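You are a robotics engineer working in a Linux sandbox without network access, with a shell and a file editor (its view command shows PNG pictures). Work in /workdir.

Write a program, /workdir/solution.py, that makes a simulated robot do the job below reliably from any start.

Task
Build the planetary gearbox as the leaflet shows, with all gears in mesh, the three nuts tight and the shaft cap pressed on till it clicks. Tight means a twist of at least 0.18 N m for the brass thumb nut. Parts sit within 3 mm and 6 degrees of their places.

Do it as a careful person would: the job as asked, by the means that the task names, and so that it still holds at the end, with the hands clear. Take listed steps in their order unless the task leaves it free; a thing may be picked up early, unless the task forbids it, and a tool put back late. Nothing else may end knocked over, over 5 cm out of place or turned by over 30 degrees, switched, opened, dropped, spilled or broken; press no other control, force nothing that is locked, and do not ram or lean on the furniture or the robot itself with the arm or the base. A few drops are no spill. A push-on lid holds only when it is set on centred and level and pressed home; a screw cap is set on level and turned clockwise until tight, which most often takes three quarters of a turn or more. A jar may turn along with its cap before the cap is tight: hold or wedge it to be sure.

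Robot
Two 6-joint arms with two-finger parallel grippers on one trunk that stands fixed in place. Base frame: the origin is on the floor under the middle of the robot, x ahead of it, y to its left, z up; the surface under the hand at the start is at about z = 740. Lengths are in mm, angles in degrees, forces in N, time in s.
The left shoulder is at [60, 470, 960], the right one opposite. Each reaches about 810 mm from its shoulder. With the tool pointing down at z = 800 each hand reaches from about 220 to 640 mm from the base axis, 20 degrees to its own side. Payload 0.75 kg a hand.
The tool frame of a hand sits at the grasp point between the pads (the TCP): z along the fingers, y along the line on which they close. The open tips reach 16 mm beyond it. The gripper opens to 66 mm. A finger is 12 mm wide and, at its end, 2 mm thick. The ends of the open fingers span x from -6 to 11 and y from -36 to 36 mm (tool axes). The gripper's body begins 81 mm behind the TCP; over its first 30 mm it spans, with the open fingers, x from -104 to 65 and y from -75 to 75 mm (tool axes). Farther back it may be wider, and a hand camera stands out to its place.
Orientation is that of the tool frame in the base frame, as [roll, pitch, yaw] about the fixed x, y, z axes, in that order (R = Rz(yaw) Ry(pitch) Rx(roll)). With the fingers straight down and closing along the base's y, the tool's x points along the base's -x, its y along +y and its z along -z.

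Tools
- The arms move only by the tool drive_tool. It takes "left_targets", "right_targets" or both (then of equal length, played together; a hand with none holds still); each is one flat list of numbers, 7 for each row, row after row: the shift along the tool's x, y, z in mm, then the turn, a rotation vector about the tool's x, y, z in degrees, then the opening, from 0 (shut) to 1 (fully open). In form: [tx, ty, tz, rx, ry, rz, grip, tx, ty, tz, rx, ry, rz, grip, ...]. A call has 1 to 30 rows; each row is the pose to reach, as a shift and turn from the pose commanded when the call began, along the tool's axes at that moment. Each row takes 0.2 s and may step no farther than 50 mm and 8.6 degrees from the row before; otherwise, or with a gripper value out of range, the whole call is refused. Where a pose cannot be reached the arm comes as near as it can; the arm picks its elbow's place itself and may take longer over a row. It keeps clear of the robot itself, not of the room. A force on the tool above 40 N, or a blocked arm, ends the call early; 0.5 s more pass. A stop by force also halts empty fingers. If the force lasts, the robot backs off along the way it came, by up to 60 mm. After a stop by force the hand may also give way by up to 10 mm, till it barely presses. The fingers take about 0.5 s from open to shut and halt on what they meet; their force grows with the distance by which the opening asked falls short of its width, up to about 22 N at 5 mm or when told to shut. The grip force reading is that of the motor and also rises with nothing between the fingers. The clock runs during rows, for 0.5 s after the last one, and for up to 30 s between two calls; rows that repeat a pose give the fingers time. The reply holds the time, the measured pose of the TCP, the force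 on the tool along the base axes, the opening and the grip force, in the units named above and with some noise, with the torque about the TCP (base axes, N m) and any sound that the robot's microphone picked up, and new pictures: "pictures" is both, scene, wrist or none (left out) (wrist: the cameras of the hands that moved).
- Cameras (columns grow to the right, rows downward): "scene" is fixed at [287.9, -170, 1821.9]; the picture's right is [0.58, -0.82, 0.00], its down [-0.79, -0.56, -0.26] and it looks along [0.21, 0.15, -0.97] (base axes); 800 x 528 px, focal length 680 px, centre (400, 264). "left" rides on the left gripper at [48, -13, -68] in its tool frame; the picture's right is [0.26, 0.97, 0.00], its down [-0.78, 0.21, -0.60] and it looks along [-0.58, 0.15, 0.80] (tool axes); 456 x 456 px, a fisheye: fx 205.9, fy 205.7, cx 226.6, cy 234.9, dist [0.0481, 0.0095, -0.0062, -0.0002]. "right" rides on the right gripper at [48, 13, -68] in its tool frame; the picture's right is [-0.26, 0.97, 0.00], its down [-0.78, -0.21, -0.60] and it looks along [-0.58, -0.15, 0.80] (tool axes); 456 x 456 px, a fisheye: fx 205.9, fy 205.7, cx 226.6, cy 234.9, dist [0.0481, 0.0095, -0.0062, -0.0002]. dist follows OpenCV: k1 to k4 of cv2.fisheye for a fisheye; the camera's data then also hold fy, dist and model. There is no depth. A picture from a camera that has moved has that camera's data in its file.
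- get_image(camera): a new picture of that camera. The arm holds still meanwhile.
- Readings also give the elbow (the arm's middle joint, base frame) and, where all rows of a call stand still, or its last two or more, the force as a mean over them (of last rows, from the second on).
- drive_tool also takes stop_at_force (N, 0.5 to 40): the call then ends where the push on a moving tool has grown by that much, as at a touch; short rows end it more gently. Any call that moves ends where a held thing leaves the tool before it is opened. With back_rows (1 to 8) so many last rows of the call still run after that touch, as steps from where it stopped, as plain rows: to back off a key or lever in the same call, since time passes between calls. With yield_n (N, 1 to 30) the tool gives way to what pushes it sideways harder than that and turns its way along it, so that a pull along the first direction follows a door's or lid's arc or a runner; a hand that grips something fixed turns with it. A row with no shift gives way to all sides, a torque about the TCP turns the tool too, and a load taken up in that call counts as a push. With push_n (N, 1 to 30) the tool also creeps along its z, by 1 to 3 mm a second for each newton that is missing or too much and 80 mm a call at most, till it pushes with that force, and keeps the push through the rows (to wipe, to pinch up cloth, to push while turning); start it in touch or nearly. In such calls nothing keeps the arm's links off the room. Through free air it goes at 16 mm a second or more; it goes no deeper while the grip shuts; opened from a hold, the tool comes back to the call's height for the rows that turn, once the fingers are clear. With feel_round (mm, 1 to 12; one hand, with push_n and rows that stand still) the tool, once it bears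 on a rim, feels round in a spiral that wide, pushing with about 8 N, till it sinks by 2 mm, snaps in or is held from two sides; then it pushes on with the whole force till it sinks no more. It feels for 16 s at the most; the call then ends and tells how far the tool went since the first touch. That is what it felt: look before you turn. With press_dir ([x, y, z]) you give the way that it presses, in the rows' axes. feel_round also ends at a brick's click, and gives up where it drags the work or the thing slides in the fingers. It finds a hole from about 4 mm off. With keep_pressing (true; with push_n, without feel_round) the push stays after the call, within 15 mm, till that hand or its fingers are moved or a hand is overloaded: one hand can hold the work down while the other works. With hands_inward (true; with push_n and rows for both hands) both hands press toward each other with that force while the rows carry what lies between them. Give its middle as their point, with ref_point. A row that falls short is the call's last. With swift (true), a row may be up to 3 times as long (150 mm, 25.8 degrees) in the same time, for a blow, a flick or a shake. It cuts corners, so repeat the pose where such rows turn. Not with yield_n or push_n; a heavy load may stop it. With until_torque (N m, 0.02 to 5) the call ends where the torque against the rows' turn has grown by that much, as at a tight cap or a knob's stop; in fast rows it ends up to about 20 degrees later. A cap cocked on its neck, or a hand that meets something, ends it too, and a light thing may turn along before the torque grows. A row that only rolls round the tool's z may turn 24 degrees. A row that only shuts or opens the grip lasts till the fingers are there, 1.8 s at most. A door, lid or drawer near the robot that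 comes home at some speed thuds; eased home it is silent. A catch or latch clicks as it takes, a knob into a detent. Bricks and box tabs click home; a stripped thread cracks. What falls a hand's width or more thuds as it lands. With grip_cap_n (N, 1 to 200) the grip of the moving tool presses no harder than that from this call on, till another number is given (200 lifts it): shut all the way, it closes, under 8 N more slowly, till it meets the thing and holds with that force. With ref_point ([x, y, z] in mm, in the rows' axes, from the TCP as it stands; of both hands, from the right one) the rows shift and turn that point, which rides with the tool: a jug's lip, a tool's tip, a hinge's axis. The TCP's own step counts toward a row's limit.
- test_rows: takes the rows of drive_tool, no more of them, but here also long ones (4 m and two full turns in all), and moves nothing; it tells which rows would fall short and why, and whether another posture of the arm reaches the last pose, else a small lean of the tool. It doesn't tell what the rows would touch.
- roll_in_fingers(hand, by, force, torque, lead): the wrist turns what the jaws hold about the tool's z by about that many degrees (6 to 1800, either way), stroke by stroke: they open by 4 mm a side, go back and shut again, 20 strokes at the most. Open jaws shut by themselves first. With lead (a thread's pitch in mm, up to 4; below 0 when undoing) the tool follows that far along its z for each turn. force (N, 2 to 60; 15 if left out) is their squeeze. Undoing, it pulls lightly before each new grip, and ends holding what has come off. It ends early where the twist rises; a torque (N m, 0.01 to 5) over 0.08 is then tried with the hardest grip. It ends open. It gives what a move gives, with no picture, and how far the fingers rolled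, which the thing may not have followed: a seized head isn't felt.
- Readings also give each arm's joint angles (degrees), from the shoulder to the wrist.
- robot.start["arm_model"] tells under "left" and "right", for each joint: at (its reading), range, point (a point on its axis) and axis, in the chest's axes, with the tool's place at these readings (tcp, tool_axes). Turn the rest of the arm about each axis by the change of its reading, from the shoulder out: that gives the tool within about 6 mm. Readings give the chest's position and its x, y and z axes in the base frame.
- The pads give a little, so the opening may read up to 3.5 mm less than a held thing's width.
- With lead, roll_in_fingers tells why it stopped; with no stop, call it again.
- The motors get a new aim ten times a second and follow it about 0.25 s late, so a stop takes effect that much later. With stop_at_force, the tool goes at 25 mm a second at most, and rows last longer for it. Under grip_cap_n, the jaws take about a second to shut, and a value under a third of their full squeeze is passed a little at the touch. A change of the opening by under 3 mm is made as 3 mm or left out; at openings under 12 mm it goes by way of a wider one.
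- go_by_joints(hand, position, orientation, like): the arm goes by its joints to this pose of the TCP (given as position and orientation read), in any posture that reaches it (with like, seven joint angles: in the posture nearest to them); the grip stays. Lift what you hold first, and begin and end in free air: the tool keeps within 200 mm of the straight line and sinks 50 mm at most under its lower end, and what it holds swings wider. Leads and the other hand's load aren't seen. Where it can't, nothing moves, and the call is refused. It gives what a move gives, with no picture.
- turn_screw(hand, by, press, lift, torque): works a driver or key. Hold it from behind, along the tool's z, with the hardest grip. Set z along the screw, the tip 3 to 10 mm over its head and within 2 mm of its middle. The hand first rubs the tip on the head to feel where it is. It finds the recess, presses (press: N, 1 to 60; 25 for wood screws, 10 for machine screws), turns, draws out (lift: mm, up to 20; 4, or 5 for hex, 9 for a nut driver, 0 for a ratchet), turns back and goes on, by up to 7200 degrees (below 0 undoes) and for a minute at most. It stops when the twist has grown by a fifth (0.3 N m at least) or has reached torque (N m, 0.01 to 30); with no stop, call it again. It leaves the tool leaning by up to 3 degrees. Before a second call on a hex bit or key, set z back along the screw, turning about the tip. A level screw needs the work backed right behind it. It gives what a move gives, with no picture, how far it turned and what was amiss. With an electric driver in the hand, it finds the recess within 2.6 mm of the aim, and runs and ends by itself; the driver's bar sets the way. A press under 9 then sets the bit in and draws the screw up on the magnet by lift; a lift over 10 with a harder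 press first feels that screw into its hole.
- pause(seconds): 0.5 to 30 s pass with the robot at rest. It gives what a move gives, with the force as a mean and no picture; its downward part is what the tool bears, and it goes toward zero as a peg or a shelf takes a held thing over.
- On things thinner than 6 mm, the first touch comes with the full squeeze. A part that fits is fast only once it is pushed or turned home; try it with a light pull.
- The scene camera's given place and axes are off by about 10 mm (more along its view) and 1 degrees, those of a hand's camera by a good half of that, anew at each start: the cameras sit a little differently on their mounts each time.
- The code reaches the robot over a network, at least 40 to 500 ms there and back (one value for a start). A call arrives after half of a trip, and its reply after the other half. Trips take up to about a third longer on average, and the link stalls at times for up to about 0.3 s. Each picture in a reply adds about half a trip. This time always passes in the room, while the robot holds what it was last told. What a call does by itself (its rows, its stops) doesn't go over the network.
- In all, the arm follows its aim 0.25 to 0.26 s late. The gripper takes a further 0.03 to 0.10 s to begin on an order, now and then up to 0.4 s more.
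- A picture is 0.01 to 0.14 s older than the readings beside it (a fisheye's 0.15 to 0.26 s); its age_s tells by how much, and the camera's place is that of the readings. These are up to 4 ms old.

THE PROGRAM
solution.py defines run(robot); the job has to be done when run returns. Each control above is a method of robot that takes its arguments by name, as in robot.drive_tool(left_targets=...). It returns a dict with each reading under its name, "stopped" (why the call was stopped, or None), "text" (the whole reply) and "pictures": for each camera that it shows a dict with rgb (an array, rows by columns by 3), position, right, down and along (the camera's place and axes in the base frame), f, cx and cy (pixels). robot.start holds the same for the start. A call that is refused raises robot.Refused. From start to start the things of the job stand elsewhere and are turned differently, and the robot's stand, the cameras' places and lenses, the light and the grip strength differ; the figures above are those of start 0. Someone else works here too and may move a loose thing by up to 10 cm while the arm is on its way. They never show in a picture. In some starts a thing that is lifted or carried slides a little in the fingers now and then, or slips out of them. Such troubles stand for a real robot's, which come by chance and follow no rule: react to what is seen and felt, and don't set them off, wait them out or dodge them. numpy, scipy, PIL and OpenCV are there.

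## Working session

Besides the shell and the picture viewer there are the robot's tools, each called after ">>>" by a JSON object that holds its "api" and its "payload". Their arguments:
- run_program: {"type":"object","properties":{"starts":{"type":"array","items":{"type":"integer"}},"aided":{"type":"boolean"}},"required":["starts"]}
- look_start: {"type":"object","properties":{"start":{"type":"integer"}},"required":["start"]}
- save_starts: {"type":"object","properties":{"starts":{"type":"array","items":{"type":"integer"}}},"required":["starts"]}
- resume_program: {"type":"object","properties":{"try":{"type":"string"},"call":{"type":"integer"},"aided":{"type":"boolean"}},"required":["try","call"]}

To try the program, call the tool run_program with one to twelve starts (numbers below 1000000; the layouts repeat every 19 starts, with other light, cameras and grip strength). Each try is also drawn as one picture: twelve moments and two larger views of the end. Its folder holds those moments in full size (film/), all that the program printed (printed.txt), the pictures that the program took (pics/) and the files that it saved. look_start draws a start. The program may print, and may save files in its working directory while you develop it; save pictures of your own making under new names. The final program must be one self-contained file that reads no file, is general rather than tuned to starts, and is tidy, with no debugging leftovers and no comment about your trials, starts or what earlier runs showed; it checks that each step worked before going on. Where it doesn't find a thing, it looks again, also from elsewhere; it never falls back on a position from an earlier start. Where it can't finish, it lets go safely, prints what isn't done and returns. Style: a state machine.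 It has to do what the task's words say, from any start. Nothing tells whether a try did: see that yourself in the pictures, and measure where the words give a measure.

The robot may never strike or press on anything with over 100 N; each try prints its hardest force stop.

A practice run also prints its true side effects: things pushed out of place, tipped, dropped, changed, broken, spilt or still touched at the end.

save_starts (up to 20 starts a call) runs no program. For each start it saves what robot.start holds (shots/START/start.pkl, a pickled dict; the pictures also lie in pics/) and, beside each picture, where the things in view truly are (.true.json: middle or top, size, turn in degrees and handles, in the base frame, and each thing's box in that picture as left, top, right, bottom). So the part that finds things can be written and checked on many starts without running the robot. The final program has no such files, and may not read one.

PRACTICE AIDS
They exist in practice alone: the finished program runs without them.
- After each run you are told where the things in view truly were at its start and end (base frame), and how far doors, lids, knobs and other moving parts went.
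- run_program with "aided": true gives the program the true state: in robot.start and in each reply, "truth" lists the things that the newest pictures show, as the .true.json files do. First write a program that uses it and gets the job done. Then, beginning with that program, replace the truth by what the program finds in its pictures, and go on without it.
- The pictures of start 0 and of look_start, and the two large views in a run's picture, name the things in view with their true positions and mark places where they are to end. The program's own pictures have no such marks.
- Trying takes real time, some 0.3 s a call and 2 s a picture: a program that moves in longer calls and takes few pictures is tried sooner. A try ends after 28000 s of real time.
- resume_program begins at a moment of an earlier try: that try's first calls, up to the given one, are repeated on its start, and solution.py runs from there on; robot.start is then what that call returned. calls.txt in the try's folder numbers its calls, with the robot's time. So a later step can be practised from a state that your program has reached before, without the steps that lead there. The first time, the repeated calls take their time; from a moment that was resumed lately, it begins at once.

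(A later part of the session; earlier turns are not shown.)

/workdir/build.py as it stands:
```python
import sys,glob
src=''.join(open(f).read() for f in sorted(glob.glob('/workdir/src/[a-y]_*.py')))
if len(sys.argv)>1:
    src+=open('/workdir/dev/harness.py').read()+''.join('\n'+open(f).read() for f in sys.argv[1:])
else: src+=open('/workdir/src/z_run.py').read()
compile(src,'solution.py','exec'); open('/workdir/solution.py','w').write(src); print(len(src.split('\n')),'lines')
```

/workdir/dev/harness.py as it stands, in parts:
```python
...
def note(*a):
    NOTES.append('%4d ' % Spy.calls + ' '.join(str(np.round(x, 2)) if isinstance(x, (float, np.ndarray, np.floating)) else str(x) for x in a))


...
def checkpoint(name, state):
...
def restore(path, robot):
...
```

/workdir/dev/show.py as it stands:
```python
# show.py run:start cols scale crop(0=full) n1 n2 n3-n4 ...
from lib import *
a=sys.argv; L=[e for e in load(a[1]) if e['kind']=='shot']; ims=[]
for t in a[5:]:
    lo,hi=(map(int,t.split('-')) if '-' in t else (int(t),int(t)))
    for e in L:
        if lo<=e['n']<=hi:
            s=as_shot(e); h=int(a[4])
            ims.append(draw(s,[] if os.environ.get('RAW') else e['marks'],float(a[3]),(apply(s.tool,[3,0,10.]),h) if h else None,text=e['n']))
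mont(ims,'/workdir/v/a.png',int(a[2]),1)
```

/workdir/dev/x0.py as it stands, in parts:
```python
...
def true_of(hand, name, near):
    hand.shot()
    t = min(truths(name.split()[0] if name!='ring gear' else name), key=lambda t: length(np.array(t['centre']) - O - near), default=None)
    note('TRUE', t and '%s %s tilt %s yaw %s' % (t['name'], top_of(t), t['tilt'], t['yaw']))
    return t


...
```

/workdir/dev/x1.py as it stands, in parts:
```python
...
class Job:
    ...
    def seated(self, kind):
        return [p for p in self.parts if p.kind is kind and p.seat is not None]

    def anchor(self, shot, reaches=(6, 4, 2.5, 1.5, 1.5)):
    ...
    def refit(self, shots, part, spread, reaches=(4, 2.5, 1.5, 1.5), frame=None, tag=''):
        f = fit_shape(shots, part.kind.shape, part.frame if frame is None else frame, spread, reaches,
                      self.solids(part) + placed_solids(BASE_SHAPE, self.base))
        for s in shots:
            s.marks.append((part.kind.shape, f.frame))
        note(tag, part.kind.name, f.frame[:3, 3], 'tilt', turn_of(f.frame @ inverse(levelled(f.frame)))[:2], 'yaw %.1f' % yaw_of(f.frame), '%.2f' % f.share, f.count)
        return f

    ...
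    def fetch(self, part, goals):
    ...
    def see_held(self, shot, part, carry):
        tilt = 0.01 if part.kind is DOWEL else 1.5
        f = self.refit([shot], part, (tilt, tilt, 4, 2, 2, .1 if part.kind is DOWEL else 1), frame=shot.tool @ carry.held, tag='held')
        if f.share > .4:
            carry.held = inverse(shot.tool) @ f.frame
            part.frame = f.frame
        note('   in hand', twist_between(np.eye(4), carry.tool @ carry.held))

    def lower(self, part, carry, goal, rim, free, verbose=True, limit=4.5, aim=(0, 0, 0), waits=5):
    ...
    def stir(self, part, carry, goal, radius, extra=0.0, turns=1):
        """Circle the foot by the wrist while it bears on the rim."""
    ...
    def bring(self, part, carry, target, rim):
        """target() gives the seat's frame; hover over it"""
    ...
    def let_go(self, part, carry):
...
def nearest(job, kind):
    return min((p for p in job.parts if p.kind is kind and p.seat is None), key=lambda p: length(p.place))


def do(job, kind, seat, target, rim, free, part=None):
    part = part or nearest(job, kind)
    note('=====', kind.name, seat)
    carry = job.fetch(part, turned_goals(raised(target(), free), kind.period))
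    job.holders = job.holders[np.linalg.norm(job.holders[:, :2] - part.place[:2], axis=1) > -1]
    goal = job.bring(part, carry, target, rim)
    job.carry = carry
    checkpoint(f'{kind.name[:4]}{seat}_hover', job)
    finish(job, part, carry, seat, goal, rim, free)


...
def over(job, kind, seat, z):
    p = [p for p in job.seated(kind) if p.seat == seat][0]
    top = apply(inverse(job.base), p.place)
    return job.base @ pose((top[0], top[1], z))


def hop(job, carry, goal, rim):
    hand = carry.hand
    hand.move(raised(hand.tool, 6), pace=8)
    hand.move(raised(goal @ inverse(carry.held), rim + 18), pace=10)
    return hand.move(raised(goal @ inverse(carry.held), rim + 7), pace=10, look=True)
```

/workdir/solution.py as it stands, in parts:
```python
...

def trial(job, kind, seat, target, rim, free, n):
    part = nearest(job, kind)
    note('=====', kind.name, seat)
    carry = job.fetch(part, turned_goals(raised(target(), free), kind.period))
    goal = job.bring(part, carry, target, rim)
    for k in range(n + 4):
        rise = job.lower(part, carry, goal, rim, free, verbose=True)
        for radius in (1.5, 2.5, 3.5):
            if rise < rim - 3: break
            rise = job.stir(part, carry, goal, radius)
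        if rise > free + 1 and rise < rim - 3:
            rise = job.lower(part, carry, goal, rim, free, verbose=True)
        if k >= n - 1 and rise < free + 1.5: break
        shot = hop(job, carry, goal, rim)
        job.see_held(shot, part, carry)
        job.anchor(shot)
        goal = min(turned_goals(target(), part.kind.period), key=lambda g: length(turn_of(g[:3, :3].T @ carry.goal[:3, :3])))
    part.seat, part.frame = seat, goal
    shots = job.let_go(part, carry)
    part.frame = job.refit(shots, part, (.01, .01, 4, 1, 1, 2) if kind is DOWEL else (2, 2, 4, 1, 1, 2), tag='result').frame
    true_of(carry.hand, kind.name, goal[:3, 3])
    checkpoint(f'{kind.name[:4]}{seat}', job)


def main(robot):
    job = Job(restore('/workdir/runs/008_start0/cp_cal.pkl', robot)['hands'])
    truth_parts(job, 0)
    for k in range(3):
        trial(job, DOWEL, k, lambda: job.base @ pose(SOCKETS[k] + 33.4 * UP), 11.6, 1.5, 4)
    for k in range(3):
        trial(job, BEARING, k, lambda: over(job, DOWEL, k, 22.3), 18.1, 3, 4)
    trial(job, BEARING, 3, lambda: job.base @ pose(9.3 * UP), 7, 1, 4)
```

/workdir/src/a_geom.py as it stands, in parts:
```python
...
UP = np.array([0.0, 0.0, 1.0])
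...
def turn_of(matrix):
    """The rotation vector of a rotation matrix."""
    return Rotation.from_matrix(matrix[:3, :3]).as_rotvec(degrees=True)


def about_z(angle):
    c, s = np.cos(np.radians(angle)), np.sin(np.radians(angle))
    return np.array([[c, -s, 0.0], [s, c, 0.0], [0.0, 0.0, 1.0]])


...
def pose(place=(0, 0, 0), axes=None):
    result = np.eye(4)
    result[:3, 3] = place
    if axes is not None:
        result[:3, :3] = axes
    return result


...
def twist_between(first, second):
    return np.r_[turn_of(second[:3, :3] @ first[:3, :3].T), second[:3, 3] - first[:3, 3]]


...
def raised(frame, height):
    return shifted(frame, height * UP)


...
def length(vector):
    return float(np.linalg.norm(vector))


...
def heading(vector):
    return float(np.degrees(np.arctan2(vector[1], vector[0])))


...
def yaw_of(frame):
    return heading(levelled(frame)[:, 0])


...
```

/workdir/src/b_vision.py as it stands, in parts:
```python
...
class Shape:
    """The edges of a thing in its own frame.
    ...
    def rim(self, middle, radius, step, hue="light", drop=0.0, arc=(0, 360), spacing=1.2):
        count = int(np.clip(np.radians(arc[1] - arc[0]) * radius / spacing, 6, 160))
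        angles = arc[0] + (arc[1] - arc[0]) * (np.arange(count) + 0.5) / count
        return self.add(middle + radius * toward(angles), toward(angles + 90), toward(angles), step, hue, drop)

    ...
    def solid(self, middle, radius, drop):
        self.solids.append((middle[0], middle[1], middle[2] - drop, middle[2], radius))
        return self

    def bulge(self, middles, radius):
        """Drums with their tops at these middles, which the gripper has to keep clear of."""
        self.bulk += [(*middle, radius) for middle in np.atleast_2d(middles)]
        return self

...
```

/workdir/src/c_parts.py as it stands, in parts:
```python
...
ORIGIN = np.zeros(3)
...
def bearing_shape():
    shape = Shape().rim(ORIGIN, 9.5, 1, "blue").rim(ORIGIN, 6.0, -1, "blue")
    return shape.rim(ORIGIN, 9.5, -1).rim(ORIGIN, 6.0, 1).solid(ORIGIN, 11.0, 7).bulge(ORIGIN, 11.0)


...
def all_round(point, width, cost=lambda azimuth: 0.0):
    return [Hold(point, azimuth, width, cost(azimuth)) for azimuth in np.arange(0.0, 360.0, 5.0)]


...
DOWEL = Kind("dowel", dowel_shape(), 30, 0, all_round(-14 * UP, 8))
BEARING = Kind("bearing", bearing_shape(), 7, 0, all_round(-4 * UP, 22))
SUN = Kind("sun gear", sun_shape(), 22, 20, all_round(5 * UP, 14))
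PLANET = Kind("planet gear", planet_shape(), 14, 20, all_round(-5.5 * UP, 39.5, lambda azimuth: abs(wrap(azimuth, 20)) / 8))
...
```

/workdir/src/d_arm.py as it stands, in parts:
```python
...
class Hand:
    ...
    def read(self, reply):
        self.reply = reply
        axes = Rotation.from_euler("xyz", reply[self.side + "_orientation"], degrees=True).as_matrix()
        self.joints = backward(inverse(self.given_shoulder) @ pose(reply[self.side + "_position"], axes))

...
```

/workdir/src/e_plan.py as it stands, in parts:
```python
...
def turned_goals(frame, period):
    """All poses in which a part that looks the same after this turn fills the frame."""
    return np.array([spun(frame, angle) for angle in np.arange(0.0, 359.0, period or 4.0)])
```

```bash
cd /workdir; grep -v -e ' base ' -e seated -e 'in hand' -e ' held ' -e ' near ' -e ' level ' runs/021_start0/notes.txt | cut -c1-330
```

```text
  22 ===== dowel 0
  24 inspect dowel [ 19.29 140.93  20.  ] tilt [0. 0.] yaw 0.0 1.00 64
  24 carry left 2.68 lean 33.0 az -55.0 -51.0 [ -30.   44.   85.  -33.   27. -120.] [ -42.   60.   49.   -5.   40. -161.] cpu 0.28
  31 at grasp [-0.32  0.44 -0.14] 5
  32 gripped G [ 19.9 139.8   5.5] F [-2.6  0.5  3. ] gap 6.9  []
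  45 lowered to -0.2 steps 8 owed 0.0 18.8(-2.2 -1.1) 16.0(-1.5 -0.8) 14.0(-0.8 -0.4) 11.9(1.9 0.2) 10.3(1.6 -0.7) 9.5(1.0 -0.4) 6.7(0.5 0.2) 2.9(0.6 -0.1) -0.2(0.6 -0.4)
  56 lowered to 9.0 steps 8 owed 7.0 21.3(-0.5 2.2) 18.9(-0.8 1.8) 12.0(1.0 -1.2) 12.1(-0.1 -1.8) 12.0(0.4 -1.2) 9.7(1.1 -1.5) 9.4(1.3 -0.1) 9.0(-0.2 0.4) 9.0(-1.1 1.3)
  57    stirred 1.5 [-1.02  1.72 -4.02]
  59 lowered to 2.8 steps 2 owed 4.6 4.0(-1.0 1.7) 4.0(-1.0 1.7) 2.8(-1.2 1.7)
  73 lowered to 0.4 steps 11 owed 1.6 23.4(-1.1 3.0) 18.3(-0.6 0.7) 17.9(-0.6 0.8) 16.2(-0.6 1.1) 13.9(0.2 0.0) 13.5(-0.0 0.2) 10.6(0.4 -0.0) 10.1(0.1 0.1) 8.3(0.3 -0.0) 4.9(0.3 -0.2) 1.5(0.2 -0.0) 0.4(0.2 -0.0)
  87 lowered to 1.3 steps 11 owed 1.2 22.2(-2.5 1.7) 20.2(-2.2 2.0) 17.1(-0.8 2.3) 13.7(1.2 0.4) 14.3(-0.6 0.1) 14.1(-0.4 0.1) 11.7(0.7 -0.4) 11.2(0.4 0.0) 8.9(0.4 0.3) 6.5(0.3 0.2) 3.4(0.4 0.3) 1.3(0.4 0.3)
  91 result dowel [33.07  2.76 31.41] tilt [ 0.   -0.07] yaw 4.9 1.00 64
  92 TRUE steel dowel [34.   2.  33.5] tilt 0 yaw -85.0
  92 checkpoint dowe0
  92 ===== dowel 1
  95 inspect dowel [-38.3  138.33  18.98] tilt [0. 0.] yaw 0.0 0.66 42
  95 carry left 3.13 lean 33.0 az -5.0 -16.04 [-46.  39.  96.  55.  29. 101.] [-51.  49.  72.  36.  36. 126.] cpu 0.3
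 102 at grasp [-0.3  -0.71 -0.15] 5
 103 gripped G [-37.4 138.9   5. ] F [-0.8  3.1  3.2] gap 6.5  []
 117 lowered to 1.5 steps 9 owed 1.5 18.3(1.8 1.3) 16.3(2.1 1.5) 12.6(1.4 0.0) 12.1(0.8 0.1) 12.6(0.0 -0.1) 11.5(0.1 -0.0) 9.5(0.3 -0.2) 7.2(0.2 -0.3) 4.8(0.2 -0.1) 1.5(0.1 -0.1)
 129 lowered to 0.3 steps 9 owed 0.0 20.5(0.1 -0.1) 16.0(-0.2 -0.6) 14.9(-0.3 -0.8) 12.2(0.1 -1.7) 11.6(0.4 -0.1) 10.0(0.3 -1.1) 7.6(0.5 -1.0) 5.2(0.3 -0.6) 2.0(0.2 -0.4) 0.3(0.2 -0.6)
 139 lowered to 1.0 steps 7 owed 1.0 19.4(-1.0 -0.8) 16.4(-1.1 -1.0) 13.2(1.3 -1.2) 10.2(2.5 -1.5) 8.7(2.1 0.4) 6.6(0.0 -0.1) 3.6(0.0 -0.4) 1.0(-0.0 -0.5)
 149 lowered to -0.2 steps 7 owed 1.0 18.5(-0.6 -2.1) 14.8(0.1 -3.2) 11.9(0.9 -1.1) 9.6(1.5 -1.9) 7.8(0.6 -1.5) 6.5(-0.0 -0.8) 2.9(0.1 -0.8) -0.2(-0.2 -0.5)
 153 result dowel [-22.6   32.64  32.14] tilt [0.23 0.07] yaw -10.8 0.77 49
 154 TRUE steel dowel [-22.   33.   33.5] tilt 0 yaw -98.0
 154 checkpoint dowe1
 154 ===== dowel 2
 156 inspect dowel [-96.92 138.14  21.02] tilt [0. 0.] yaw 0.0 0.78 50
 156 carry left 3.07 lean 28.0 az -10.0 -32.47 [-49.  33. 105.  48.  27. 107.] [-52.  59.  49.  15.  47. 159.] cpu 0.25
 161 at grasp [ 0.69 -0.02 -0.4 ] 3
 162 gripped G [-97.1 139.1   7.1] F [0.5 0.5 0.8] gap 6.7  []
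 174 lowered to 9.0 steps 7 owed 5.6 17.7(0.5 0.1) 16.6(-1.2 0.1) 15.2(-0.5 0.0) 13.0(-0.4 0.6) 12.1(0.0 0.1) 9.4(1.3 -0.1) 9.4(0.8 0.1) 9.0(0.6 0.5)
 175    stirred 1.5 [ 0.4  -0.06 -2.76]
 178 lowered to 0.7 steps 3 owed 2.4 2.8(0.4 -0.1) 2.7(0.4 0.0) 1.8(0.6 0.3) 0.7(0.3 0.0)
 194 lowered to 10.2 steps 13 owed 5.6 23.8(-0.6 1.1) 20.9(-1.7 0.9) 19.1(-2.3 1.1) 14.3(-1.2 -0.8) 12.6(0.1 -1.0) 13.5(-1.4 -0.6) 13.0(-0.3 0.2) 12.9(-0.1 0.6) 12.8(-0.1 0.6) 12.9(-0.8 0.1) 13.1(-1.4 0.6) 10.4(-0.9 -0.8) 10.4(0.1 1.0) 10.2(-0.2 0.6)
 195    stirred 1.5 [ 0.61 -0.23 -6.46]
 198 lowered to 1.4 steps 3 owed 4.0 6.5(0.6 -0.2) 6.4(0.5 -0.2) 4.2(0.5 -0.1) 1.4(0.6 -0.0)
 209 lowered to 1.5 steps 8 owed 0.0 21.2(-1.2 0.2) 18.8(-1.2 0.4) 16.9(-1.4 0.4) 14.8(-1.3 0.2) 11.0(1.1 -1.5) 10.5(0.9 -0.9) 9.2(0.3 -0.0) 5.0(0.4 -0.1) 1.5(0.2 -0.0)
 221 lowered to 9.4 steps 9 owed 5.9 20.2(-2.2 0.0) 20.6(-2.3 1.5) 17.8(-1.5 1.5) 12.1(0.3 -1.5) 12.0(0.6 0.5) 12.2(-0.1 0.1) 11.2(0.2 -0.2) 11.2(-0.2 0.3) 9.5(0.2 0.2) 9.4(0.1 0.3)
 222    stirred 1.5 [-0.12  0.63 -4.62]
 225 lowered to 0.8 steps 3 owed 3.4 4.6(-0.1 0.6) 4.1(-0.2 0.7) 2.4(-0.2 0.4) 0.8(-0.1 0.5)
 229 result dowel [-21.72 -29.08  31.9 ] tilt [ 0.03 -0.1 ] yaw -23.3 0.66 42
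 230 TRUE steel dowel [-21.  -29.   33.5] tilt 0 yaw -113.0
 230 checkpoint dowe2
 230 ===== bearing 0
 232 inspect bearing [-17.15 209.07   2.49] tilt [3.52 5.23] yaw 0.1 0.70 225
 232 carry left 2.14 lean 33.0 az 0.75 -28.15 [-37.  38.  98.  43.  28. 120.] [-47.  59.  50.  19.  41. 157.] cpu 0.29
 237 at grasp [-0.91 -0.47 -0.09] 3
 238 gripped G [-16.2 210.   -1.9] F [-1.4  1.7  4.4] gap 21.0  []
 256 lowered to 2.6 steps 13 owed 0.0 24.1(-0.2 -1.1) 20.5(0.6 -1.0) 19.7(0.9 -0.1) 18.7(1.2 -0.1) 18.8(0.5 -0.4) 19.5(-0.4 1.5) 19.3(-1.1 0.5) 19.0(-0.1 0.7) 17.0(0.3 0.3) 15.7(0.1 -0.9) 11.9(1.0 -1.2) 7.7(0.8 -1.3) 4.1(1.0 -1.1) 2.6(0.7 0.6)
 270 lowered to 5.1 steps 11 owed 5.9 26.0(-0.4 0.9) 23.6(-0.5 0.8) 21.0(0.3 0.3) 19.9(0.6 0.0) 17.4(1.7 -1.3) 16.7(-0.4 -0.9) 15.6(0.2 -0.1) 13.0(0.7 -0.2) 8.5(1.4 -0.5) 6.2(1.3 -0.2) 6.0(0.2 1.4) 5.1(-0.2 1.9)
 272 lowered to -1.4 steps 2 owed 0.0 5.1(-0.2 1.9) 3.4(-0.5 1.6) -1.4(0.8 0.3)
 284 lowered to 19.3 steps 9 owed 4.9 27.7(-0.2 -0.0) 25.0(-0.3 0.5) 22.6(-0.7 0.5) 21.5(-0.5 0.5) 21.5(-0.8 1.3) 18.5(1.2 -0.4) 19.3(-0.1 0.4) 19.3(-0.1 0.8) 18.5(0.3 -0.1) 19.3(-0.2 0.6)
 285    stirred 1.5 [  0.44   0.49 -16.19]
 286    stirred 2.5 [ -0.87   1.05 -16.08]
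 287    stirred 3.5 [ -0.33   0.41 -14.98]
 289 lowered to 14.3 steps 2 owed 5.4 15.0(-0.3 0.4) 13.8(-0.1 0.3) 14.3(-1.2 1.2)
 303 lowered to 20.8 steps 11 owed 5.3 30.7(-0.8 2.5) 26.9(-0.8 1.4) 24.5(-1.2 -0.1) 22.2(-1.4 -0.7) 20.5(-0.5 -0.1) 20.6(-0.9 0.3) 20.5(-0.8 0.3) 20.2(-0.2 0.8) 18.7(1.7 -0.8) 20.0(-0.4 -0.2) 20.1(-0.8 -0.0) 20.8(-1.6 0.6)
 304    stirred 1.5 [ -0.35   0.65 -16.05]
 305    stirred 2.5 [ -1.66   0.63 -16.87]
 306    stirred 3.5 [ -1.31   0.6  -15.86]
 320 lowered to 19.8 steps 11 owed 5.0 25.8(1.9 1.3) 23.5(1.1 0.8) 22.0(0.3 0.2) 19.6(0.5 0.3) 20.1(0.2 0.8) 20.3(-0.7 0.7) 20.4(-0.9 0.5) 20.3(-0.9 0.4) 19.7(0.4 0.4) 19.7(0.2 0.3) 19.4(-0.2 0.4) 19.8(-0.7 1.1)
 321    stirred 1.5 [  0.19   0.   -15.43]
 322    stirred 2.5 [ -0.9    1.35 -16.12]
 323    stirred 3.5 [ -1.43  -0.55 -15.53]
 337 lowered to 0.0 steps 11 owed 0.9 28.0(-0.2 0.1) 23.4(0.4 -0.4) 20.4(1.1 -0.7) 18.7(1.7 -0.1) 17.5(1.8 0.1) 15.5(1.5 0.5) 12.5(0.9 0.7) 11.5(0.2 1.0) 7.1(0.7 0.8) 6.9(-0.2 1.7) 3.3(-0.7 -0.0) 0.0(0.2 -0.2)
 341 result bearing [31.54  1.83 19.63] tilt [0.81 1.17] yaw -23.2 0.86 263
 342 TRUE blue bearing [33.   3.  22.5] tilt 0 yaw -112.0
 342 checkpoint bear0
 342 ===== bearing 1
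 344 inspect bearing [-17.1  269.17   1.55] tilt [1.6  4.05] yaw 0.1 0.85 273
 344 carry left 2.31 lean 33.0 az 14.05 -29.22 [-33.  35. 104.  54.  29.  99.] [-48.  47.  76.  26.  28. 148.] cpu 0.32
 349 at grasp [ 0.39 -1.12 -0.14] 3
 350 gripped G [-17.  270.5  -2.6] F [-4.3  2.4  1.5] gap 21.0  []
 366 lowered to 1.2 steps 11 owed 0.3 25.7(1.1 0.3) 21.9(1.4 0.0) 20.9(-0.5 0.2) 19.4(-0.1 0.0) 17.6(0.2 0.4) 16.2(0.1 0.4) 14.9(0.0 0.3) 11.7(0.4 0.2) 8.8(0.6 0.6) 6.6(0.3 0.6) 4.2(0.2 0.7) 1.2(0.4 0.4)
 379 lowered to 4.8 steps 10 owed 4.6 24.8(-0.2 -0.5) 22.7(-0.0 -0.6) 21.8(0.0 -0.9) 17.5(0.8 -1.8) 17.0(0.3 -0.4) 14.9(0.2 -0.4) 12.5(0.1 -0.5) 9.5(0.3 -0.3) 5.3(0.2 0.4) 5.0(-0.4 0.4) 4.8(-0.9 0.5)
 380 lowered to 0.6 steps 1 owed 0.0 4.8(-0.9 0.5) 0.6(-0.1 0.3)
 394 lowered to 14.2 steps 11 owed 5.9 22.7(1.5 -1.7) 22.4(-0.2 -1.1) 20.4(0.1 -1.4) 19.5(0.9 -0.2) 18.9(1.2 -1.2) 19.7(-0.5 -0.4) 19.5(-0.5 -0.5) 17.5(0.4 -1.0) 16.3(0.6 -1.3) 14.4(1.3 -0.3) 14.6(-1.1 1.2) 14.2(-1.9 2.0)
 396 lowered to 13.0 steps 2 owed 4.7 14.2(-1.9 2.0) 14.1(-2.3 1.9) 13.0(-1.9 2.2)
 411 lowered to 1.5 steps 12 owed 2.7 21.9(1.3 -0.4) 20.1(1.8 -1.2) 18.8(0.7 -1.5) 18.7(-0.0 -0.8) 18.3(0.3 -0.7) 16.9(0.3 -0.9) 15.5(0.5 -0.3) 13.1(0.1 -0.0) 10.0(0.2 -0.1) 7.4(-0.5 -0.2) 6.0(-1.1 0.3) 3.3(-0.9 0.2) 1.5(-1.0 -0.1)
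 415 result bearing [-22.89  32.98  19.58] tilt [1.15 0.99] yaw -39.3 0.88 269
 416 TRUE blue bearing [-22.   34.   22.5] tilt 0 yaw -129.0
 416 checkpoint bear1
 416 ===== bearing 2
 418 inspect bearing [-17.22 329.28   1.42] tilt [0.36 2.49] yaw 0.0 0.82 261
 418 carry left 2.79 lean 28.0 az 20.03 -35.16 [-26.  33. 109.  54.  28.  94.] [-51.  58.  51.  14.  46. 163.] cpu 0.37
 424 at grasp [-0.33 -0.69 -0.04] 4
 425 gripped G [-15.7 329.8  -3.1] F [-2.8  2.3  2.9] gap 20.8  []
 437 lowered to 11.6 steps 7 owed 5.0 22.9(-0.0 -0.5) 20.0(0.9 -0.6) 17.4(2.1 -1.0) 16.2(0.3 0.2) 16.5(-0.1 0.8) 15.6(-0.1 0.2) 14.1(-0.3 0.9) 11.6(-0.0 0.6)
 440 lowered to 2.4 steps 3 owed 0.4 11.6(-0.0 0.6) 7.3(0.8 0.0) 3.3(1.4 -0.7) 2.4(1.2 -0.6)
 453 lowered to 2.1 steps 10 owed 1.4 27.5(0.3 2.0) 23.0(0.6 0.0) 22.0(0.3 -0.4) 17.1(0.7 -1.2) 15.8(0.5 -1.6) 12.6(0.6 -1.1) 9.4(-1.1 -0.2) 7.5(-0.9 -0.3) 3.6(0.5 -0.9) 4.1(-0.3 0.4) 2.1(-0.0 0.3)
 467 lowered to 8.6 steps 11 owed 5.0 27.0(-1.8 -0.8) 27.1(-1.3 2.2) 22.6(-0.8 -0.3) 22.2(-0.8 -0.4) 19.4(1.4 1.0) 20.0(-0.2 0.2) 18.1(0.1 0.1) 18.2(-0.1 0.4) 15.5(-0.2 0.3) 10.7(0.5 0.1) 10.2(-0.2 0.9) 8.6(-0.7 1.4)
 470 lowered to 4.9 steps 3 owed 4.8 8.6(-0.7 1.4) 5.2(-0.3 0.9) 5.1(-0.5 1.1) 4.9(-0.9 1.4)
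 481 lowered to 14.0 steps 8 owed 5.0 28.3(-1.2 0.7) 25.3(-0.4 0.6) 24.9(-0.4 0.9) 22.0(-0.3 1.3) 22.3(-1.0 1.0) 17.9(0.4 -0.8) 15.6(0.5 -0.7) 13.4(-0.2 0.5) 14.0(-1.2 2.5)
 485 lowered to 2.9 steps 4 owed 2.6 14.0(-1.2 2.5) 13.7(-1.2 2.6) 4.3(0.3 0.0) 4.9(-0.2 0.9) 2.9(-0.2 0.8)
 489 result bearing [-21.46 -29.24  19.06] tilt [1.2  1.02] yaw -55.2 0.91 277
 490 TRUE blue bearing [-21.  -28.   22.5] tilt 0 yaw -146.0
 490 checkpoint bear2
 490 ===== bearing 3
Traceback (most recent call last):
  File "solution.py", line 1102, in run
    main(Spy(robot))
    ~~~~^^^^^^^^^^^^
  File "solution.py", line 1510, in main
    trial(job, BEARING, 3, lambda: job.base @ pose(9.3 * UP), 7, 1, 4)
    ~~~~~^^^^^^^^^^^^^^^^^^^^^^^^^^^^^^^^^^^^^^^^^^^^^^^^^^^^^^^^^^^^^
  File "solution.py", line 1482, in trial
    carry = job.fetch(part, turned_goals(raised(target(), free), kind.period))
  File "solution.py", line 1304, in fetch
    hand = carry.hand
           ^^^^^^^^^^
AttributeError: 'NoneType' object has no attribute 'hand'
```

```bash
cd /workdir; tail -2 runs/021_start0/calls.txt | cut -c1-200; cd dev; python3 show.py 21:0 3 1.1 0 488 489 490 238 243 340
```

```text
489 567.0 s drive_tool
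490 567.2 s get_image
```

View /workdir/v/a.png

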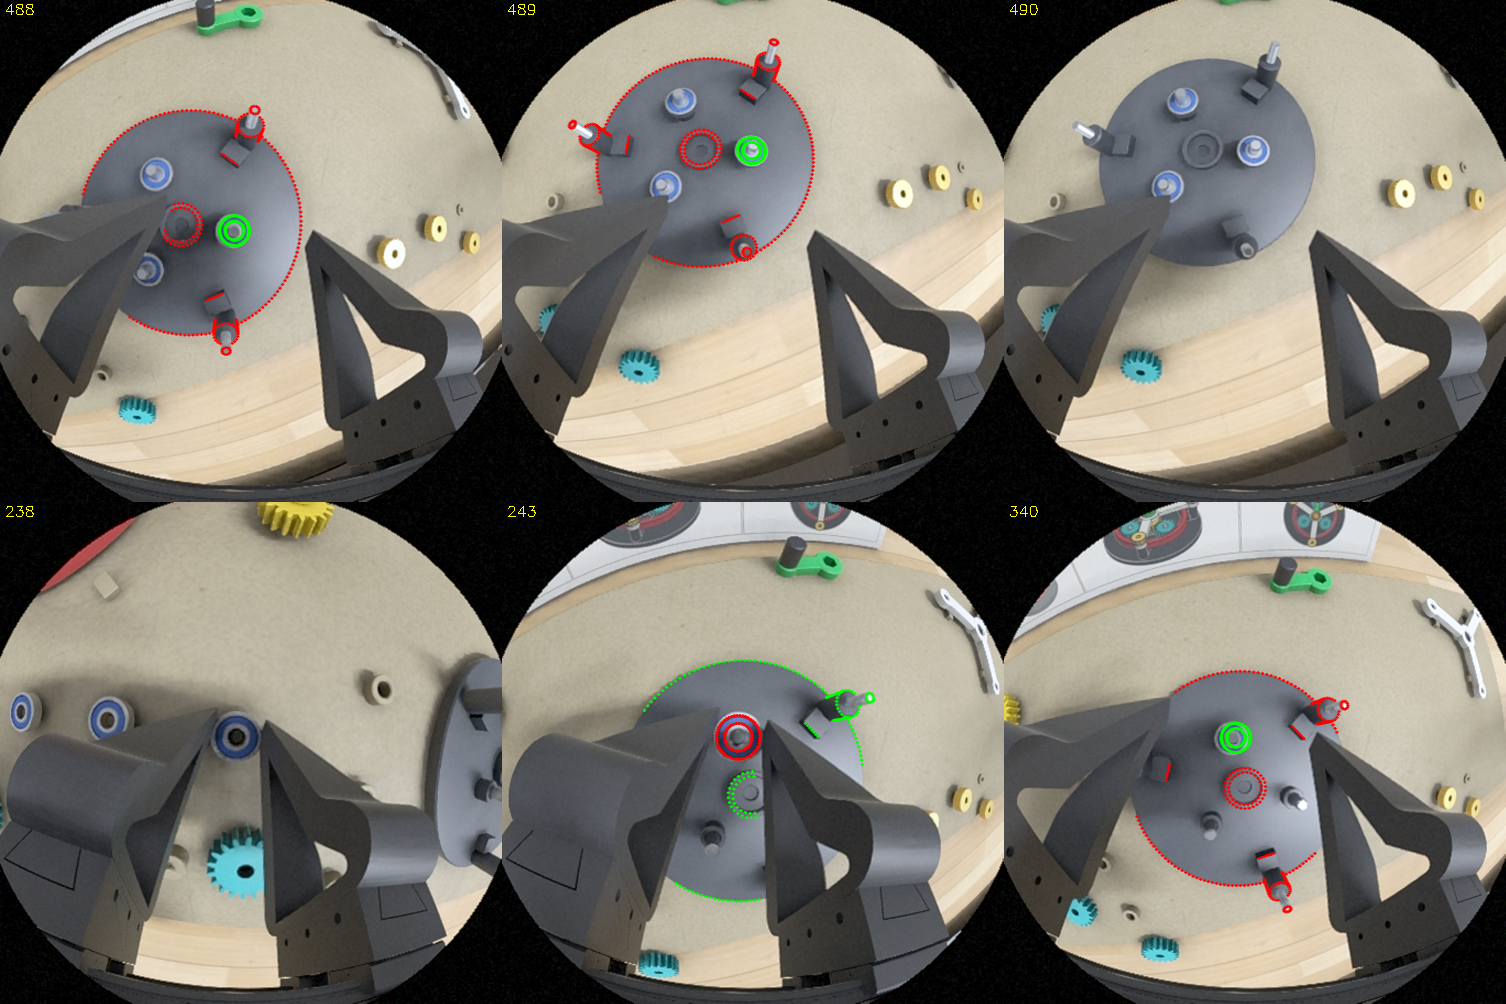

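```bash
cd /workdir; python3 - <<'E'
s=open('dev/x2.py').read()
s=s[:s.index('def main')]
s=s.replace("def trial(job, kind, seat, target, rim, free, n):","def trial(job, kind, seat, target, rim, free, n, planned=None):").replace("raised(target(), free), kind.period))\n    goal","raised(target(), planned or free), kind.period))\n    goal")
s=s.replace("    for k in range(n + 4):","    job.carry = carry\n    checkpoint(f'{kind.name[:4]}{seat}_hover', job)\n    for k in range(n + 3):")
open('dev/x3.py','w').write(s)
E
cat > dev/x2.py <<'E'
def main(robot):
    job = restore('/workdir/runs/021_start0/cp_bear2.pkl', robot)
    trial(job, BEARING, 3, lambda: job.base @ pose(9.3 * UP), 7, 4, 2, 6)
    trial(job, SUN, 0, lambda: job.base @ pose(27.8 * UP), 6, 1.5, 2)
E
python3 build.py dev/x0.py dev/x1.py dev/x3.py dev/x2.py; cat > nt.sh <<'E'
#!/bin/bash
# nt.sh RUN START [width]
grep -v -e ' base ' -e seated -e 'in hand' -e ' near ' -e ' level ' /workdir/runs/$(printf %03d $1)_start$2/notes.txt | cut -c1-${3:-300}
E
chmod +x nt.sh
```

```text
1510 lines
```

>>> {"api": "resume_program", "payload": {"try": "021_start0", "call": 490, "aided": true}}

```text
start 0: the program ran to its end; ended at 690 s after 92 calls; force stops 0; side effects: none; picture: runs/022_start0/film.png
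truly, at the start (base frame, mm): steel dowel middle [430.0, 150.0, 763.0], turned -90.0 degrees; planet gear middle [440.0, 395.0, 759.0], turned -90.0 degrees; steel dowel middle [488.0, 150.0, 763.0], turned -90.0 degrees; planet gear middle [445.0, 207.0, 755.0], turned -16.0 degrees; steel dowel middle [546.0, 150.0, 763.0], turned -90.0 degrees; planet gear middle [376.0, 145.0, 753.0], turned 53.0 degrees; blue bearing middle [510.0, 400.0, 757.0], turned -90.0 degrees; blue bearing middle [510.0, 340.0, 757.0], turned -90.0 degrees; blue bearing middle [510.0, 280.0, 757.0], turned -90.0 degrees; blue bearing middle [510.0, 220.0, 757.0], turned -90.0 degrees; sun gear middle [640.0, 210.0, 780.0], turned -90.0 degrees; ring gear middle [645.0, 360.0, 760.0], turned 148.0 degrees; three-armed cover middle [601.0, -320.0, 761.0], turned -90.0 degrees; hand crank middle [686.0, -87.0, 765.0], turned 92.0 degrees; brass thumb nut middle [435.0, -140.0, 758.0], turned -90.0 degrees; brass thumb nut middle [435.0, -205.0, 758.0], turned -90.0 degrees
truly, at the end (base frame, mm): steel dowel middle [504.0, -18.0, 775.0], turned -120.0 degrees; planet gear middle [440.0, 395.0, 759.0], turned -90.0 degrees; steel dowel middle [503.0, 44.0, 775.0], turned -97.0 degrees; planet gear middle [445.0, 207.0, 755.0], turned -16.0 degrees; steel dowel middle [558.0, 13.0, 775.0], turned -83.0 degrees; planet gear middle [376.0, 145.0, 752.0], turned 53.0 degrees; blue bearing middle [504.0, -18.0, 775.0], turned -146.0 degrees; blue bearing middle [503.0, 44.0, 775.0], turned -129.0 degrees; blue bearing middle [558.0, 13.0, 775.0], turned -112.0 degrees; sun gear middle [521.0, 13.0, 792.0], turned -98.0 degrees; ring gear middle [645.0, 360.0, 760.0], turned 148.0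 degrees; three-armed cover middle [601.0, -320.0, 761.0], turned -90.0 degrees; hand crank middle [686.0, -87.0, 765.0], turned 92.0 degrees; brass thumb nut middle [435.0, -140.0, 758.0], turned -90.0 degrees; brass thumb nut middle [435.0, -205.0, 758.0], turned -90.0 degrees; brass thumb nut middle [393.0, -274.0, 755.0], turned 119.0 degrees
calls 582 real 143 cpu 2
```

```bash
cd /workdir; ./nt.sh 22 0
```

```text
 490 ===== bearing 3
 492 inspect bearing [-18.04 389.89   1.62] tilt [-0.74  3.68] yaw 0.1 0.82 262
 492 carry left 6.08 lean 28.0 az 30.07 -29.13 [-20.  32. 111.  56.  28.  89.] [-49.  57.  55.  17.  43. 157.] cpu 0.4
 498 at grasp [-0.54 -0.22  0.26] 4
 499 gripped G [-17.1 390.8  -2.7] F [-3.2  0.9  1.8] gap 21.0  []
 501 held bearing [-19.2  389.    47.53] tilt [-0.15 -0.09] yaw 0.2 0.55 88
 502 held bearing [-30.94  15.81  37.78] tilt [1.53 0.02] yaw -59.8 0.72 116
 504 held bearing [-5.52  2.67 21.96] tilt [0.23 0.18] yaw -59.4 0.71 114
 504 checkpoint bear3_hover
 513 lowered to 4.6 steps 9 owed 5.6 13.4(1.0 -0.1) 10.5(1.3 -0.2) 7.4(2.1 -0.8) 7.6(0.1 0.0) 7.5(-0.1 0.4) 4.8(0.2 0.2) 4.8(-0.2 0.6) 4.7(-0.6 0.7) 4.6(-0.7 0.7) 4.6(-0.9 0.8)
 514    stirred 1.5 [-1.87  1.89 -4.66]
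 515    stirred 2.5 [-2.69  1.97 -4.6 ]
 516    stirred 3.5 [-3.19  2.84 -4.69]
 519 held bearing [-5.79  2.8  22.06] tilt [0.3  0.12] yaw -59.6 0.72 115
 530 lowered to 4.9 steps 11 owed 4.5 13.6(1.0 -0.4) 11.7(1.2 -0.7) 8.6(0.8 -1.0) 8.7(-0.5 -1.1) 8.4(-0.3 -0.4) 8.1(-0.4 -0.8) 7.8(-0.2 -0.4) 7.0(-0.2 -0.7) 5.9(-0.1 -0.8) 4.8(-0.6 -0.5) 4.9(-0.6 -0.5) 4.9(-0.9 -0.2)
 531    stirred 1.5 [-3.09  1.23 -4.9 ]
 532    stirred 2.5 [-4.8   0.16 -4.64]
 533    stirred 3.5 [-4.95  1.5  -4.94]
 537 result bearing [-2.86  1.57  7.39] tilt [ 0.23 -0.09] yaw -59.2 0.39 126
 538 TRUE blue bearing [ 0.   2.  24.5] tilt 25 yaw -147.0
 538 checkpoint bear3
 538 ===== sun gear 0
 541 inspect sun gear [113.26 202.18  13.72] tilt [-0.14 -0.25] yaw -90.3 0.83 235
 541 carry left 2.04 lean 37.0 az -45.26 -54.2 [ -20.   50.   71.  -30.   30. -125.] [ -44.   50.   69.  -13.   28. -152.] cpu 0.34
 547 at grasp [-0.32 -0.5  -0.12] 4
 548 gripped G [113.4 201.3  18.4] F [-2.2  1.   4.1] gap 12.8  []
 550 held sun gear [112.5  201.29  56.25] tilt [-0.01 -0.32] yaw -90.4 0.88 66
 551 held sun gear [-21.25  21.32  63.08] tilt [ 0.65 -0.78] yaw -99.6 0.88 66
 553 held sun gear [-2.91  3.48 38.97] tilt [ 0.37 -0.15] yaw -99.0 0.88 66
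 553 checkpoint sun 0_hover
 566 lowered to 0.7 steps 13 owed 0.5 12.3(-1.5 -0.4) 10.3(-0.8 -1.3) 9.9(-0.7 -0.7) 9.3(-0.8 0.3) 9.1(-0.9 0.3) 8.3(-1.6 -0.0) 8.1(-1.6 -0.3) 8.1(-1.6 -0.4) 8.2(-1.6 -0.5) 8.2(-1.5 -0.5) 8.1(-1.6 -0.5) 5.3(1.5 -0.7) 2.7(1.1 -0.9) 0.7(1.4 -1.2)
 569 held sun gear [-6.11  3.47 37.9 ] tilt [-0.37 -0.37] yaw -98.7 0.90 69
 577 lowered to -0.2 steps 8 owed 0.8 11.1(1.9 -0.2) 10.2(2.0 -0.1) 7.7(2.2 -0.5) 7.9(-0.2 -0.4) 6.9(-0.3 -0.3) 6.1(-0.6 0.1) 5.5(0.1 0.6) 3.3(0.3 0.5) -0.2(0.5 -0.1)
 581 result sun gear [-5.2   3.01 27.23] tilt [ 0.04 -0.15] yaw -98.3 0.70 196
 582 TRUE sun gear [-4.   3.  66.5] tilt 0 yaw -98.0
 582 checkpoint sun 0
```

```bash
cd /workdir/dev; RAW=1 python3 show.py 22:0 4 2 100 504 519 534 535 536 537 538 551 553 578 580 581
```

```text
(no output)
```

View /workdir/v/a.png

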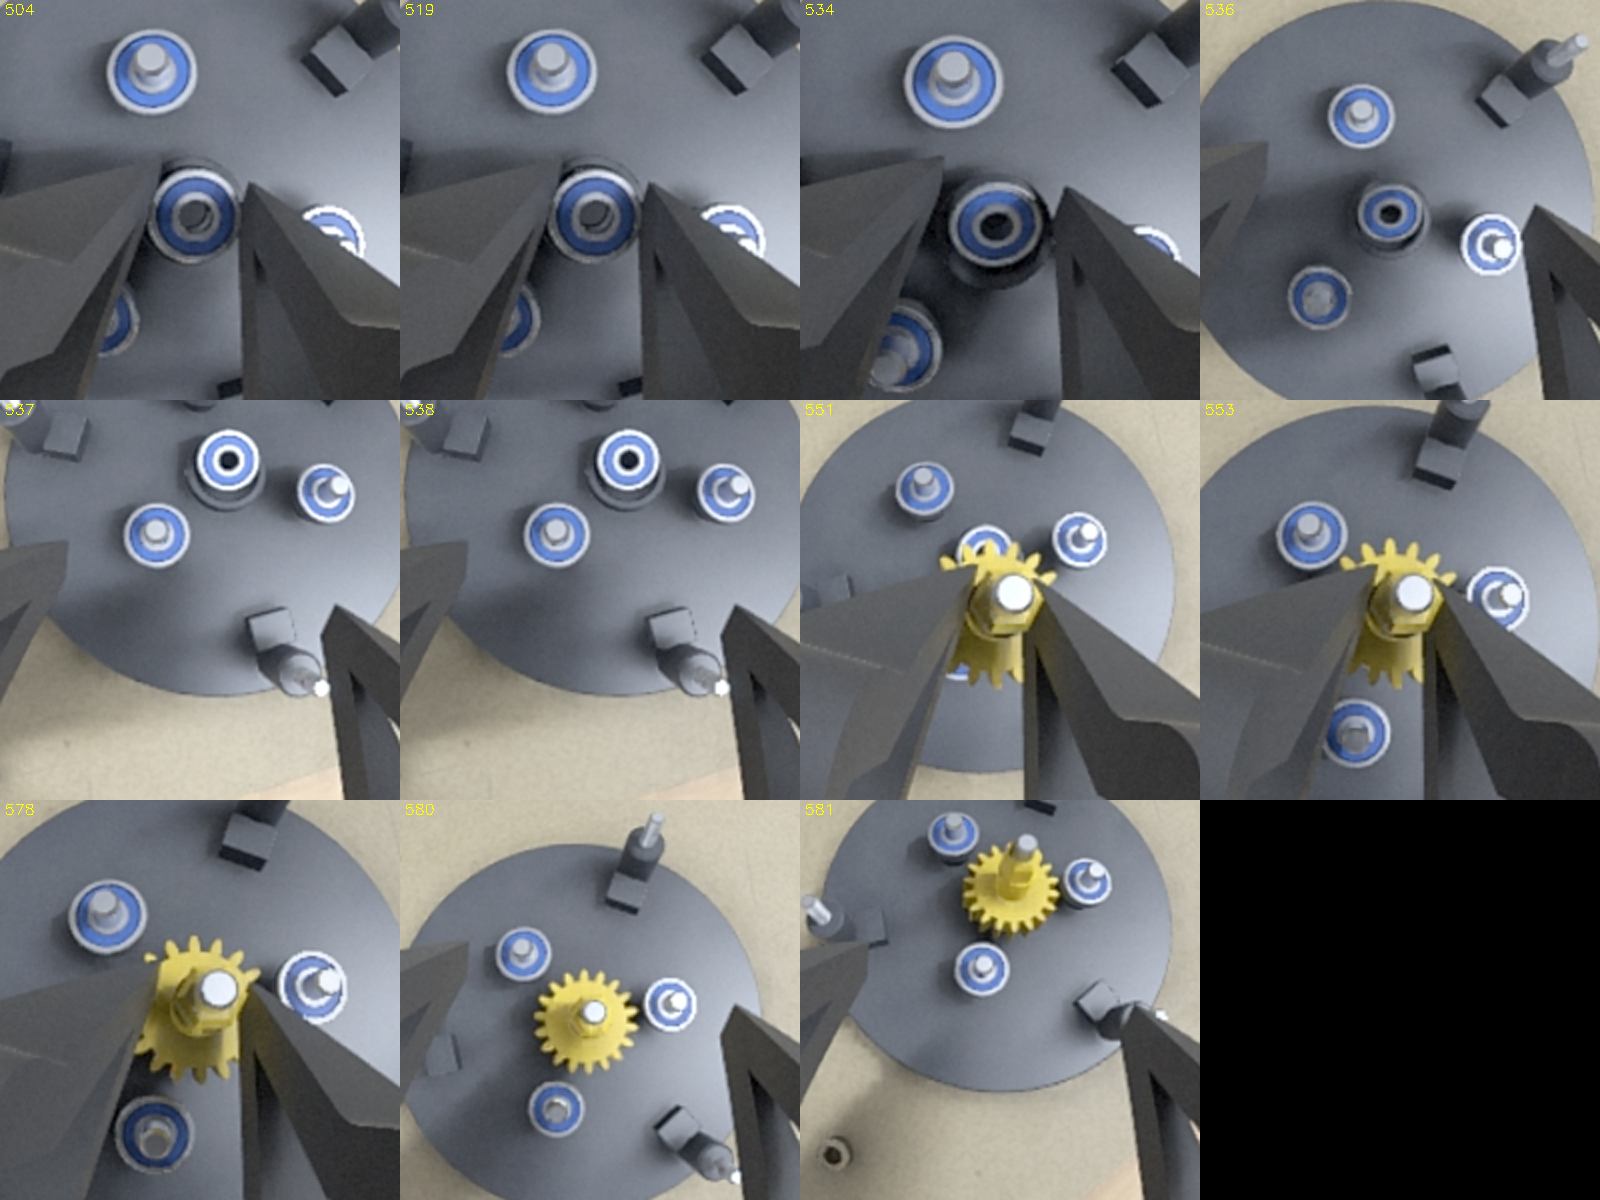

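```bash
cd /workdir; python3 - <<'E'
s=open('src/c_parts.py').read()
s=s.replace('''    shape = Shape().rim(ORIGIN, 9.5, 1, "blue").rim(ORIGIN, 6.0, -1, "blue")
    return shape.rim(ORIGIN, 9.5, -1).rim(ORIGIN, 6.0, 1).solid(ORIGIN, 11.0, 7).bulge(ORIGIN, 11.0)''','''    seal = -0.9 * UP
    shape = Shape().rim(seal, 9.5, 1, "blue").rim(seal, 6.0, -1, "blue")
    return shape.rim(seal, 9.5, -1).rim(seal, 6.0, 1).solid(seal, 11.0, 6).bulge(ORIGIN, 11.0)''')
s=s.replace('all_round(-4 * UP, 22)','all_round(-3.5 * UP, 22)')
open('src/c_parts.py','w').write(s)
E
cat > dev/x2.py <<'E'
def planet_goal(job, k):
    sun = job.seated(SUN)[0]
    seat = over(job, DOWEL, k, 27.2)
    phi = heading(seat[:3, 3] - sun.place)
    return pose(seat[:3, 3], about_z(2 * phi - yaw_of(sun.frame) + 190))


def seat_it(job, kind, seat, target, rim, free, planned=None, stirs=(1.5, 2.5)):
    part = nearest(job, kind)
    note('=====', kind.name, seat)
    carry = job.fetch(part, turned_goals(raised(target(), planned or free), kind.period))
    goal = job.bring(part, carry, target, rim)
    job.carry = carry
    checkpoint(f'{kind.name[:4]}{seat}_hover', job)
    for k in range(3):
        rise = job.lower(part, carry, goal, rim, free, verbose=True)
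        note('   twist', twist_between(carry.hand.tool @ carry.held, goal)[:3])
        true_of(carry.hand, kind.name, goal[:3, 3])
        for radius in stirs:
            if rise < free + 2: break
            rise = job.stir(part, carry, goal, radius)
        if rise > free + 1:
            rise = job.lower(part, carry, goal, rim, free, verbose=True)
        if rise < free + 2: break
        shot = hop(job, carry, goal, rim)
        job.see_held(shot, part, carry)
        job.anchor(shot)
        for p in job.parts:
            if p.seat is not None and p.kind in (SUN, PLANET):
                p.frame = job.refit([shot], p, (.01, .01, 4, 1, 1, .01), tag='seated').frame
        goal = min(turned_goals(target(), part.kind.period), key=lambda g: length(turn_of(g[:3, :3].T @ carry.goal[:3, :3])))
    part.seat, part.frame = seat, goal
    shots = job.let_go(part, carry)
    for p in job.parts:
        if p.seat is not None and p.kind in (SUN, PLANET) and p is not part:
            p.frame = job.refit(shots, p, (.01, .01, 4, 1, 1, 1), tag='other').frame
    part.frame = job.refit(shots, part, (2, 2, 4, 1, 1, 2), tag='result').frame
    true_of(carry.hand, kind.name, goal[:3, 3])
    checkpoint(f'{kind.name[:4]}{seat}', job)


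def main(robot):
    job = restore('/workdir/runs/022_start0/cp_sun 0.pkl', robot)
    for k in range(3):
        seat_it(job, PLANET, k, lambda: planet_goal(job, k), 19, 2.5, 4)
E
python3 build.py dev/x0.py dev/x1.py dev/x3.py dev/x2.py
```

```text
1552 lines
```

>>> {"api": "resume_program", "payload": {"try": "022_start0", "call": 582, "aided": true}}

```text
start 0: the program ran to its end; ended at 729 s after 20 calls; force stops 0; side effects: gearbox planet3 is still touched; picture: runs/023_start0/film.png
truly, at the start (base frame, mm): steel dowel middle [430.0, 150.0, 763.0], turned -90.0 degrees; planet gear middle [440.0, 395.0, 759.0], turned -90.0 degrees; steel dowel middle [488.0, 150.0, 763.0], turned -90.0 degrees; planet gear middle [445.0, 207.0, 755.0], turned -16.0 degrees; steel dowel middle [546.0, 150.0, 763.0], turned -90.0 degrees; planet gear middle [376.0, 145.0, 753.0], turned 53.0 degrees; blue bearing middle [510.0, 400.0, 757.0], turned -90.0 degrees; blue bearing middle [510.0, 340.0, 757.0], turned -90.0 degrees; blue bearing middle [510.0, 280.0, 757.0], turned -90.0 degrees; blue bearing middle [510.0, 220.0, 757.0], turned -90.0 degrees; sun gear middle [640.0, 210.0, 780.0], turned -90.0 degrees; ring gear middle [645.0, 360.0, 760.0], turned 148.0 degrees; three-armed cover middle [601.0, -320.0, 761.0], turned -90.0 degrees; hand crank middle [686.0, -87.0, 765.0], turned 92.0 degrees; brass thumb nut middle [435.0, -140.0, 758.0], turned -90.0 degrees; brass thumb nut middle [435.0, -205.0, 758.0], turned -90.0 degrees
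truly, at the end (base frame, mm): steel dowel middle [504.0, -18.0, 775.0], turned -120.0 degrees; planet gear middle [440.0, 395.0, 759.0], turned -90.0 degrees; steel dowel middle [503.0, 44.0, 775.0], turned -97.0 degrees; planet gear middle [445.0, 207.0, 755.0], turned -16.0 degrees; steel dowel middle [558.0, 13.0, 775.0], turned -83.0 degrees; planet gear middle [382.0, 157.0, 860.0], turned 31.0 degrees; blue bearing middle [504.0, -18.0, 775.0], turned -146.0 degrees; blue bearing middle [503.0, 44.0, 775.0], turned -129.0 degrees; blue bearing middle [558.0, 13.0, 775.0], turned -112.0 degrees; sun gear middle [521.0, 13.0, 792.0], turned -98.0 degrees; ring gear middle [645.0, 360.0, 760.0], turned 148.0 degrees; three-armed cover middle [601.0, -320.0, 761.0], turned -90.0 degrees; hand crank middle [686.0, -87.0, 765.0], turned 92.0 degrees; brass thumb nut middle [435.0, -140.0, 758.0], turned -90.0 degrees; brass thumb nut middle [435.0, -205.0, 758.0], turned -90.0 degrees; brass thumb nut middle [393.0, -274.0, 755.0], turned 119.0 degrees
^^^^^^^^^^^^
  File "solution.py", line 848, in send
    self.read(self.robot.drive_tool(**{self.side + "_targets": [float(value) for value in rows]}, **extra))
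              ~~~~~~~~~~~~~~~~~~~~~^^^^^^^^^^^^^^^^^^^^^^^^^^^^^^^^^^^^^^^^^^^^^^^^^^^^^^^^^^^^^^^^^^^^^^^
  File "solution.py", line 1041, in call
    r = getattr(self.robot, name)(**k)
           ~~~~~~~~~~~~^^
Refused: row 1 steps farther than a row can; nothing moved

calls 601 real 19 cpu 1
```

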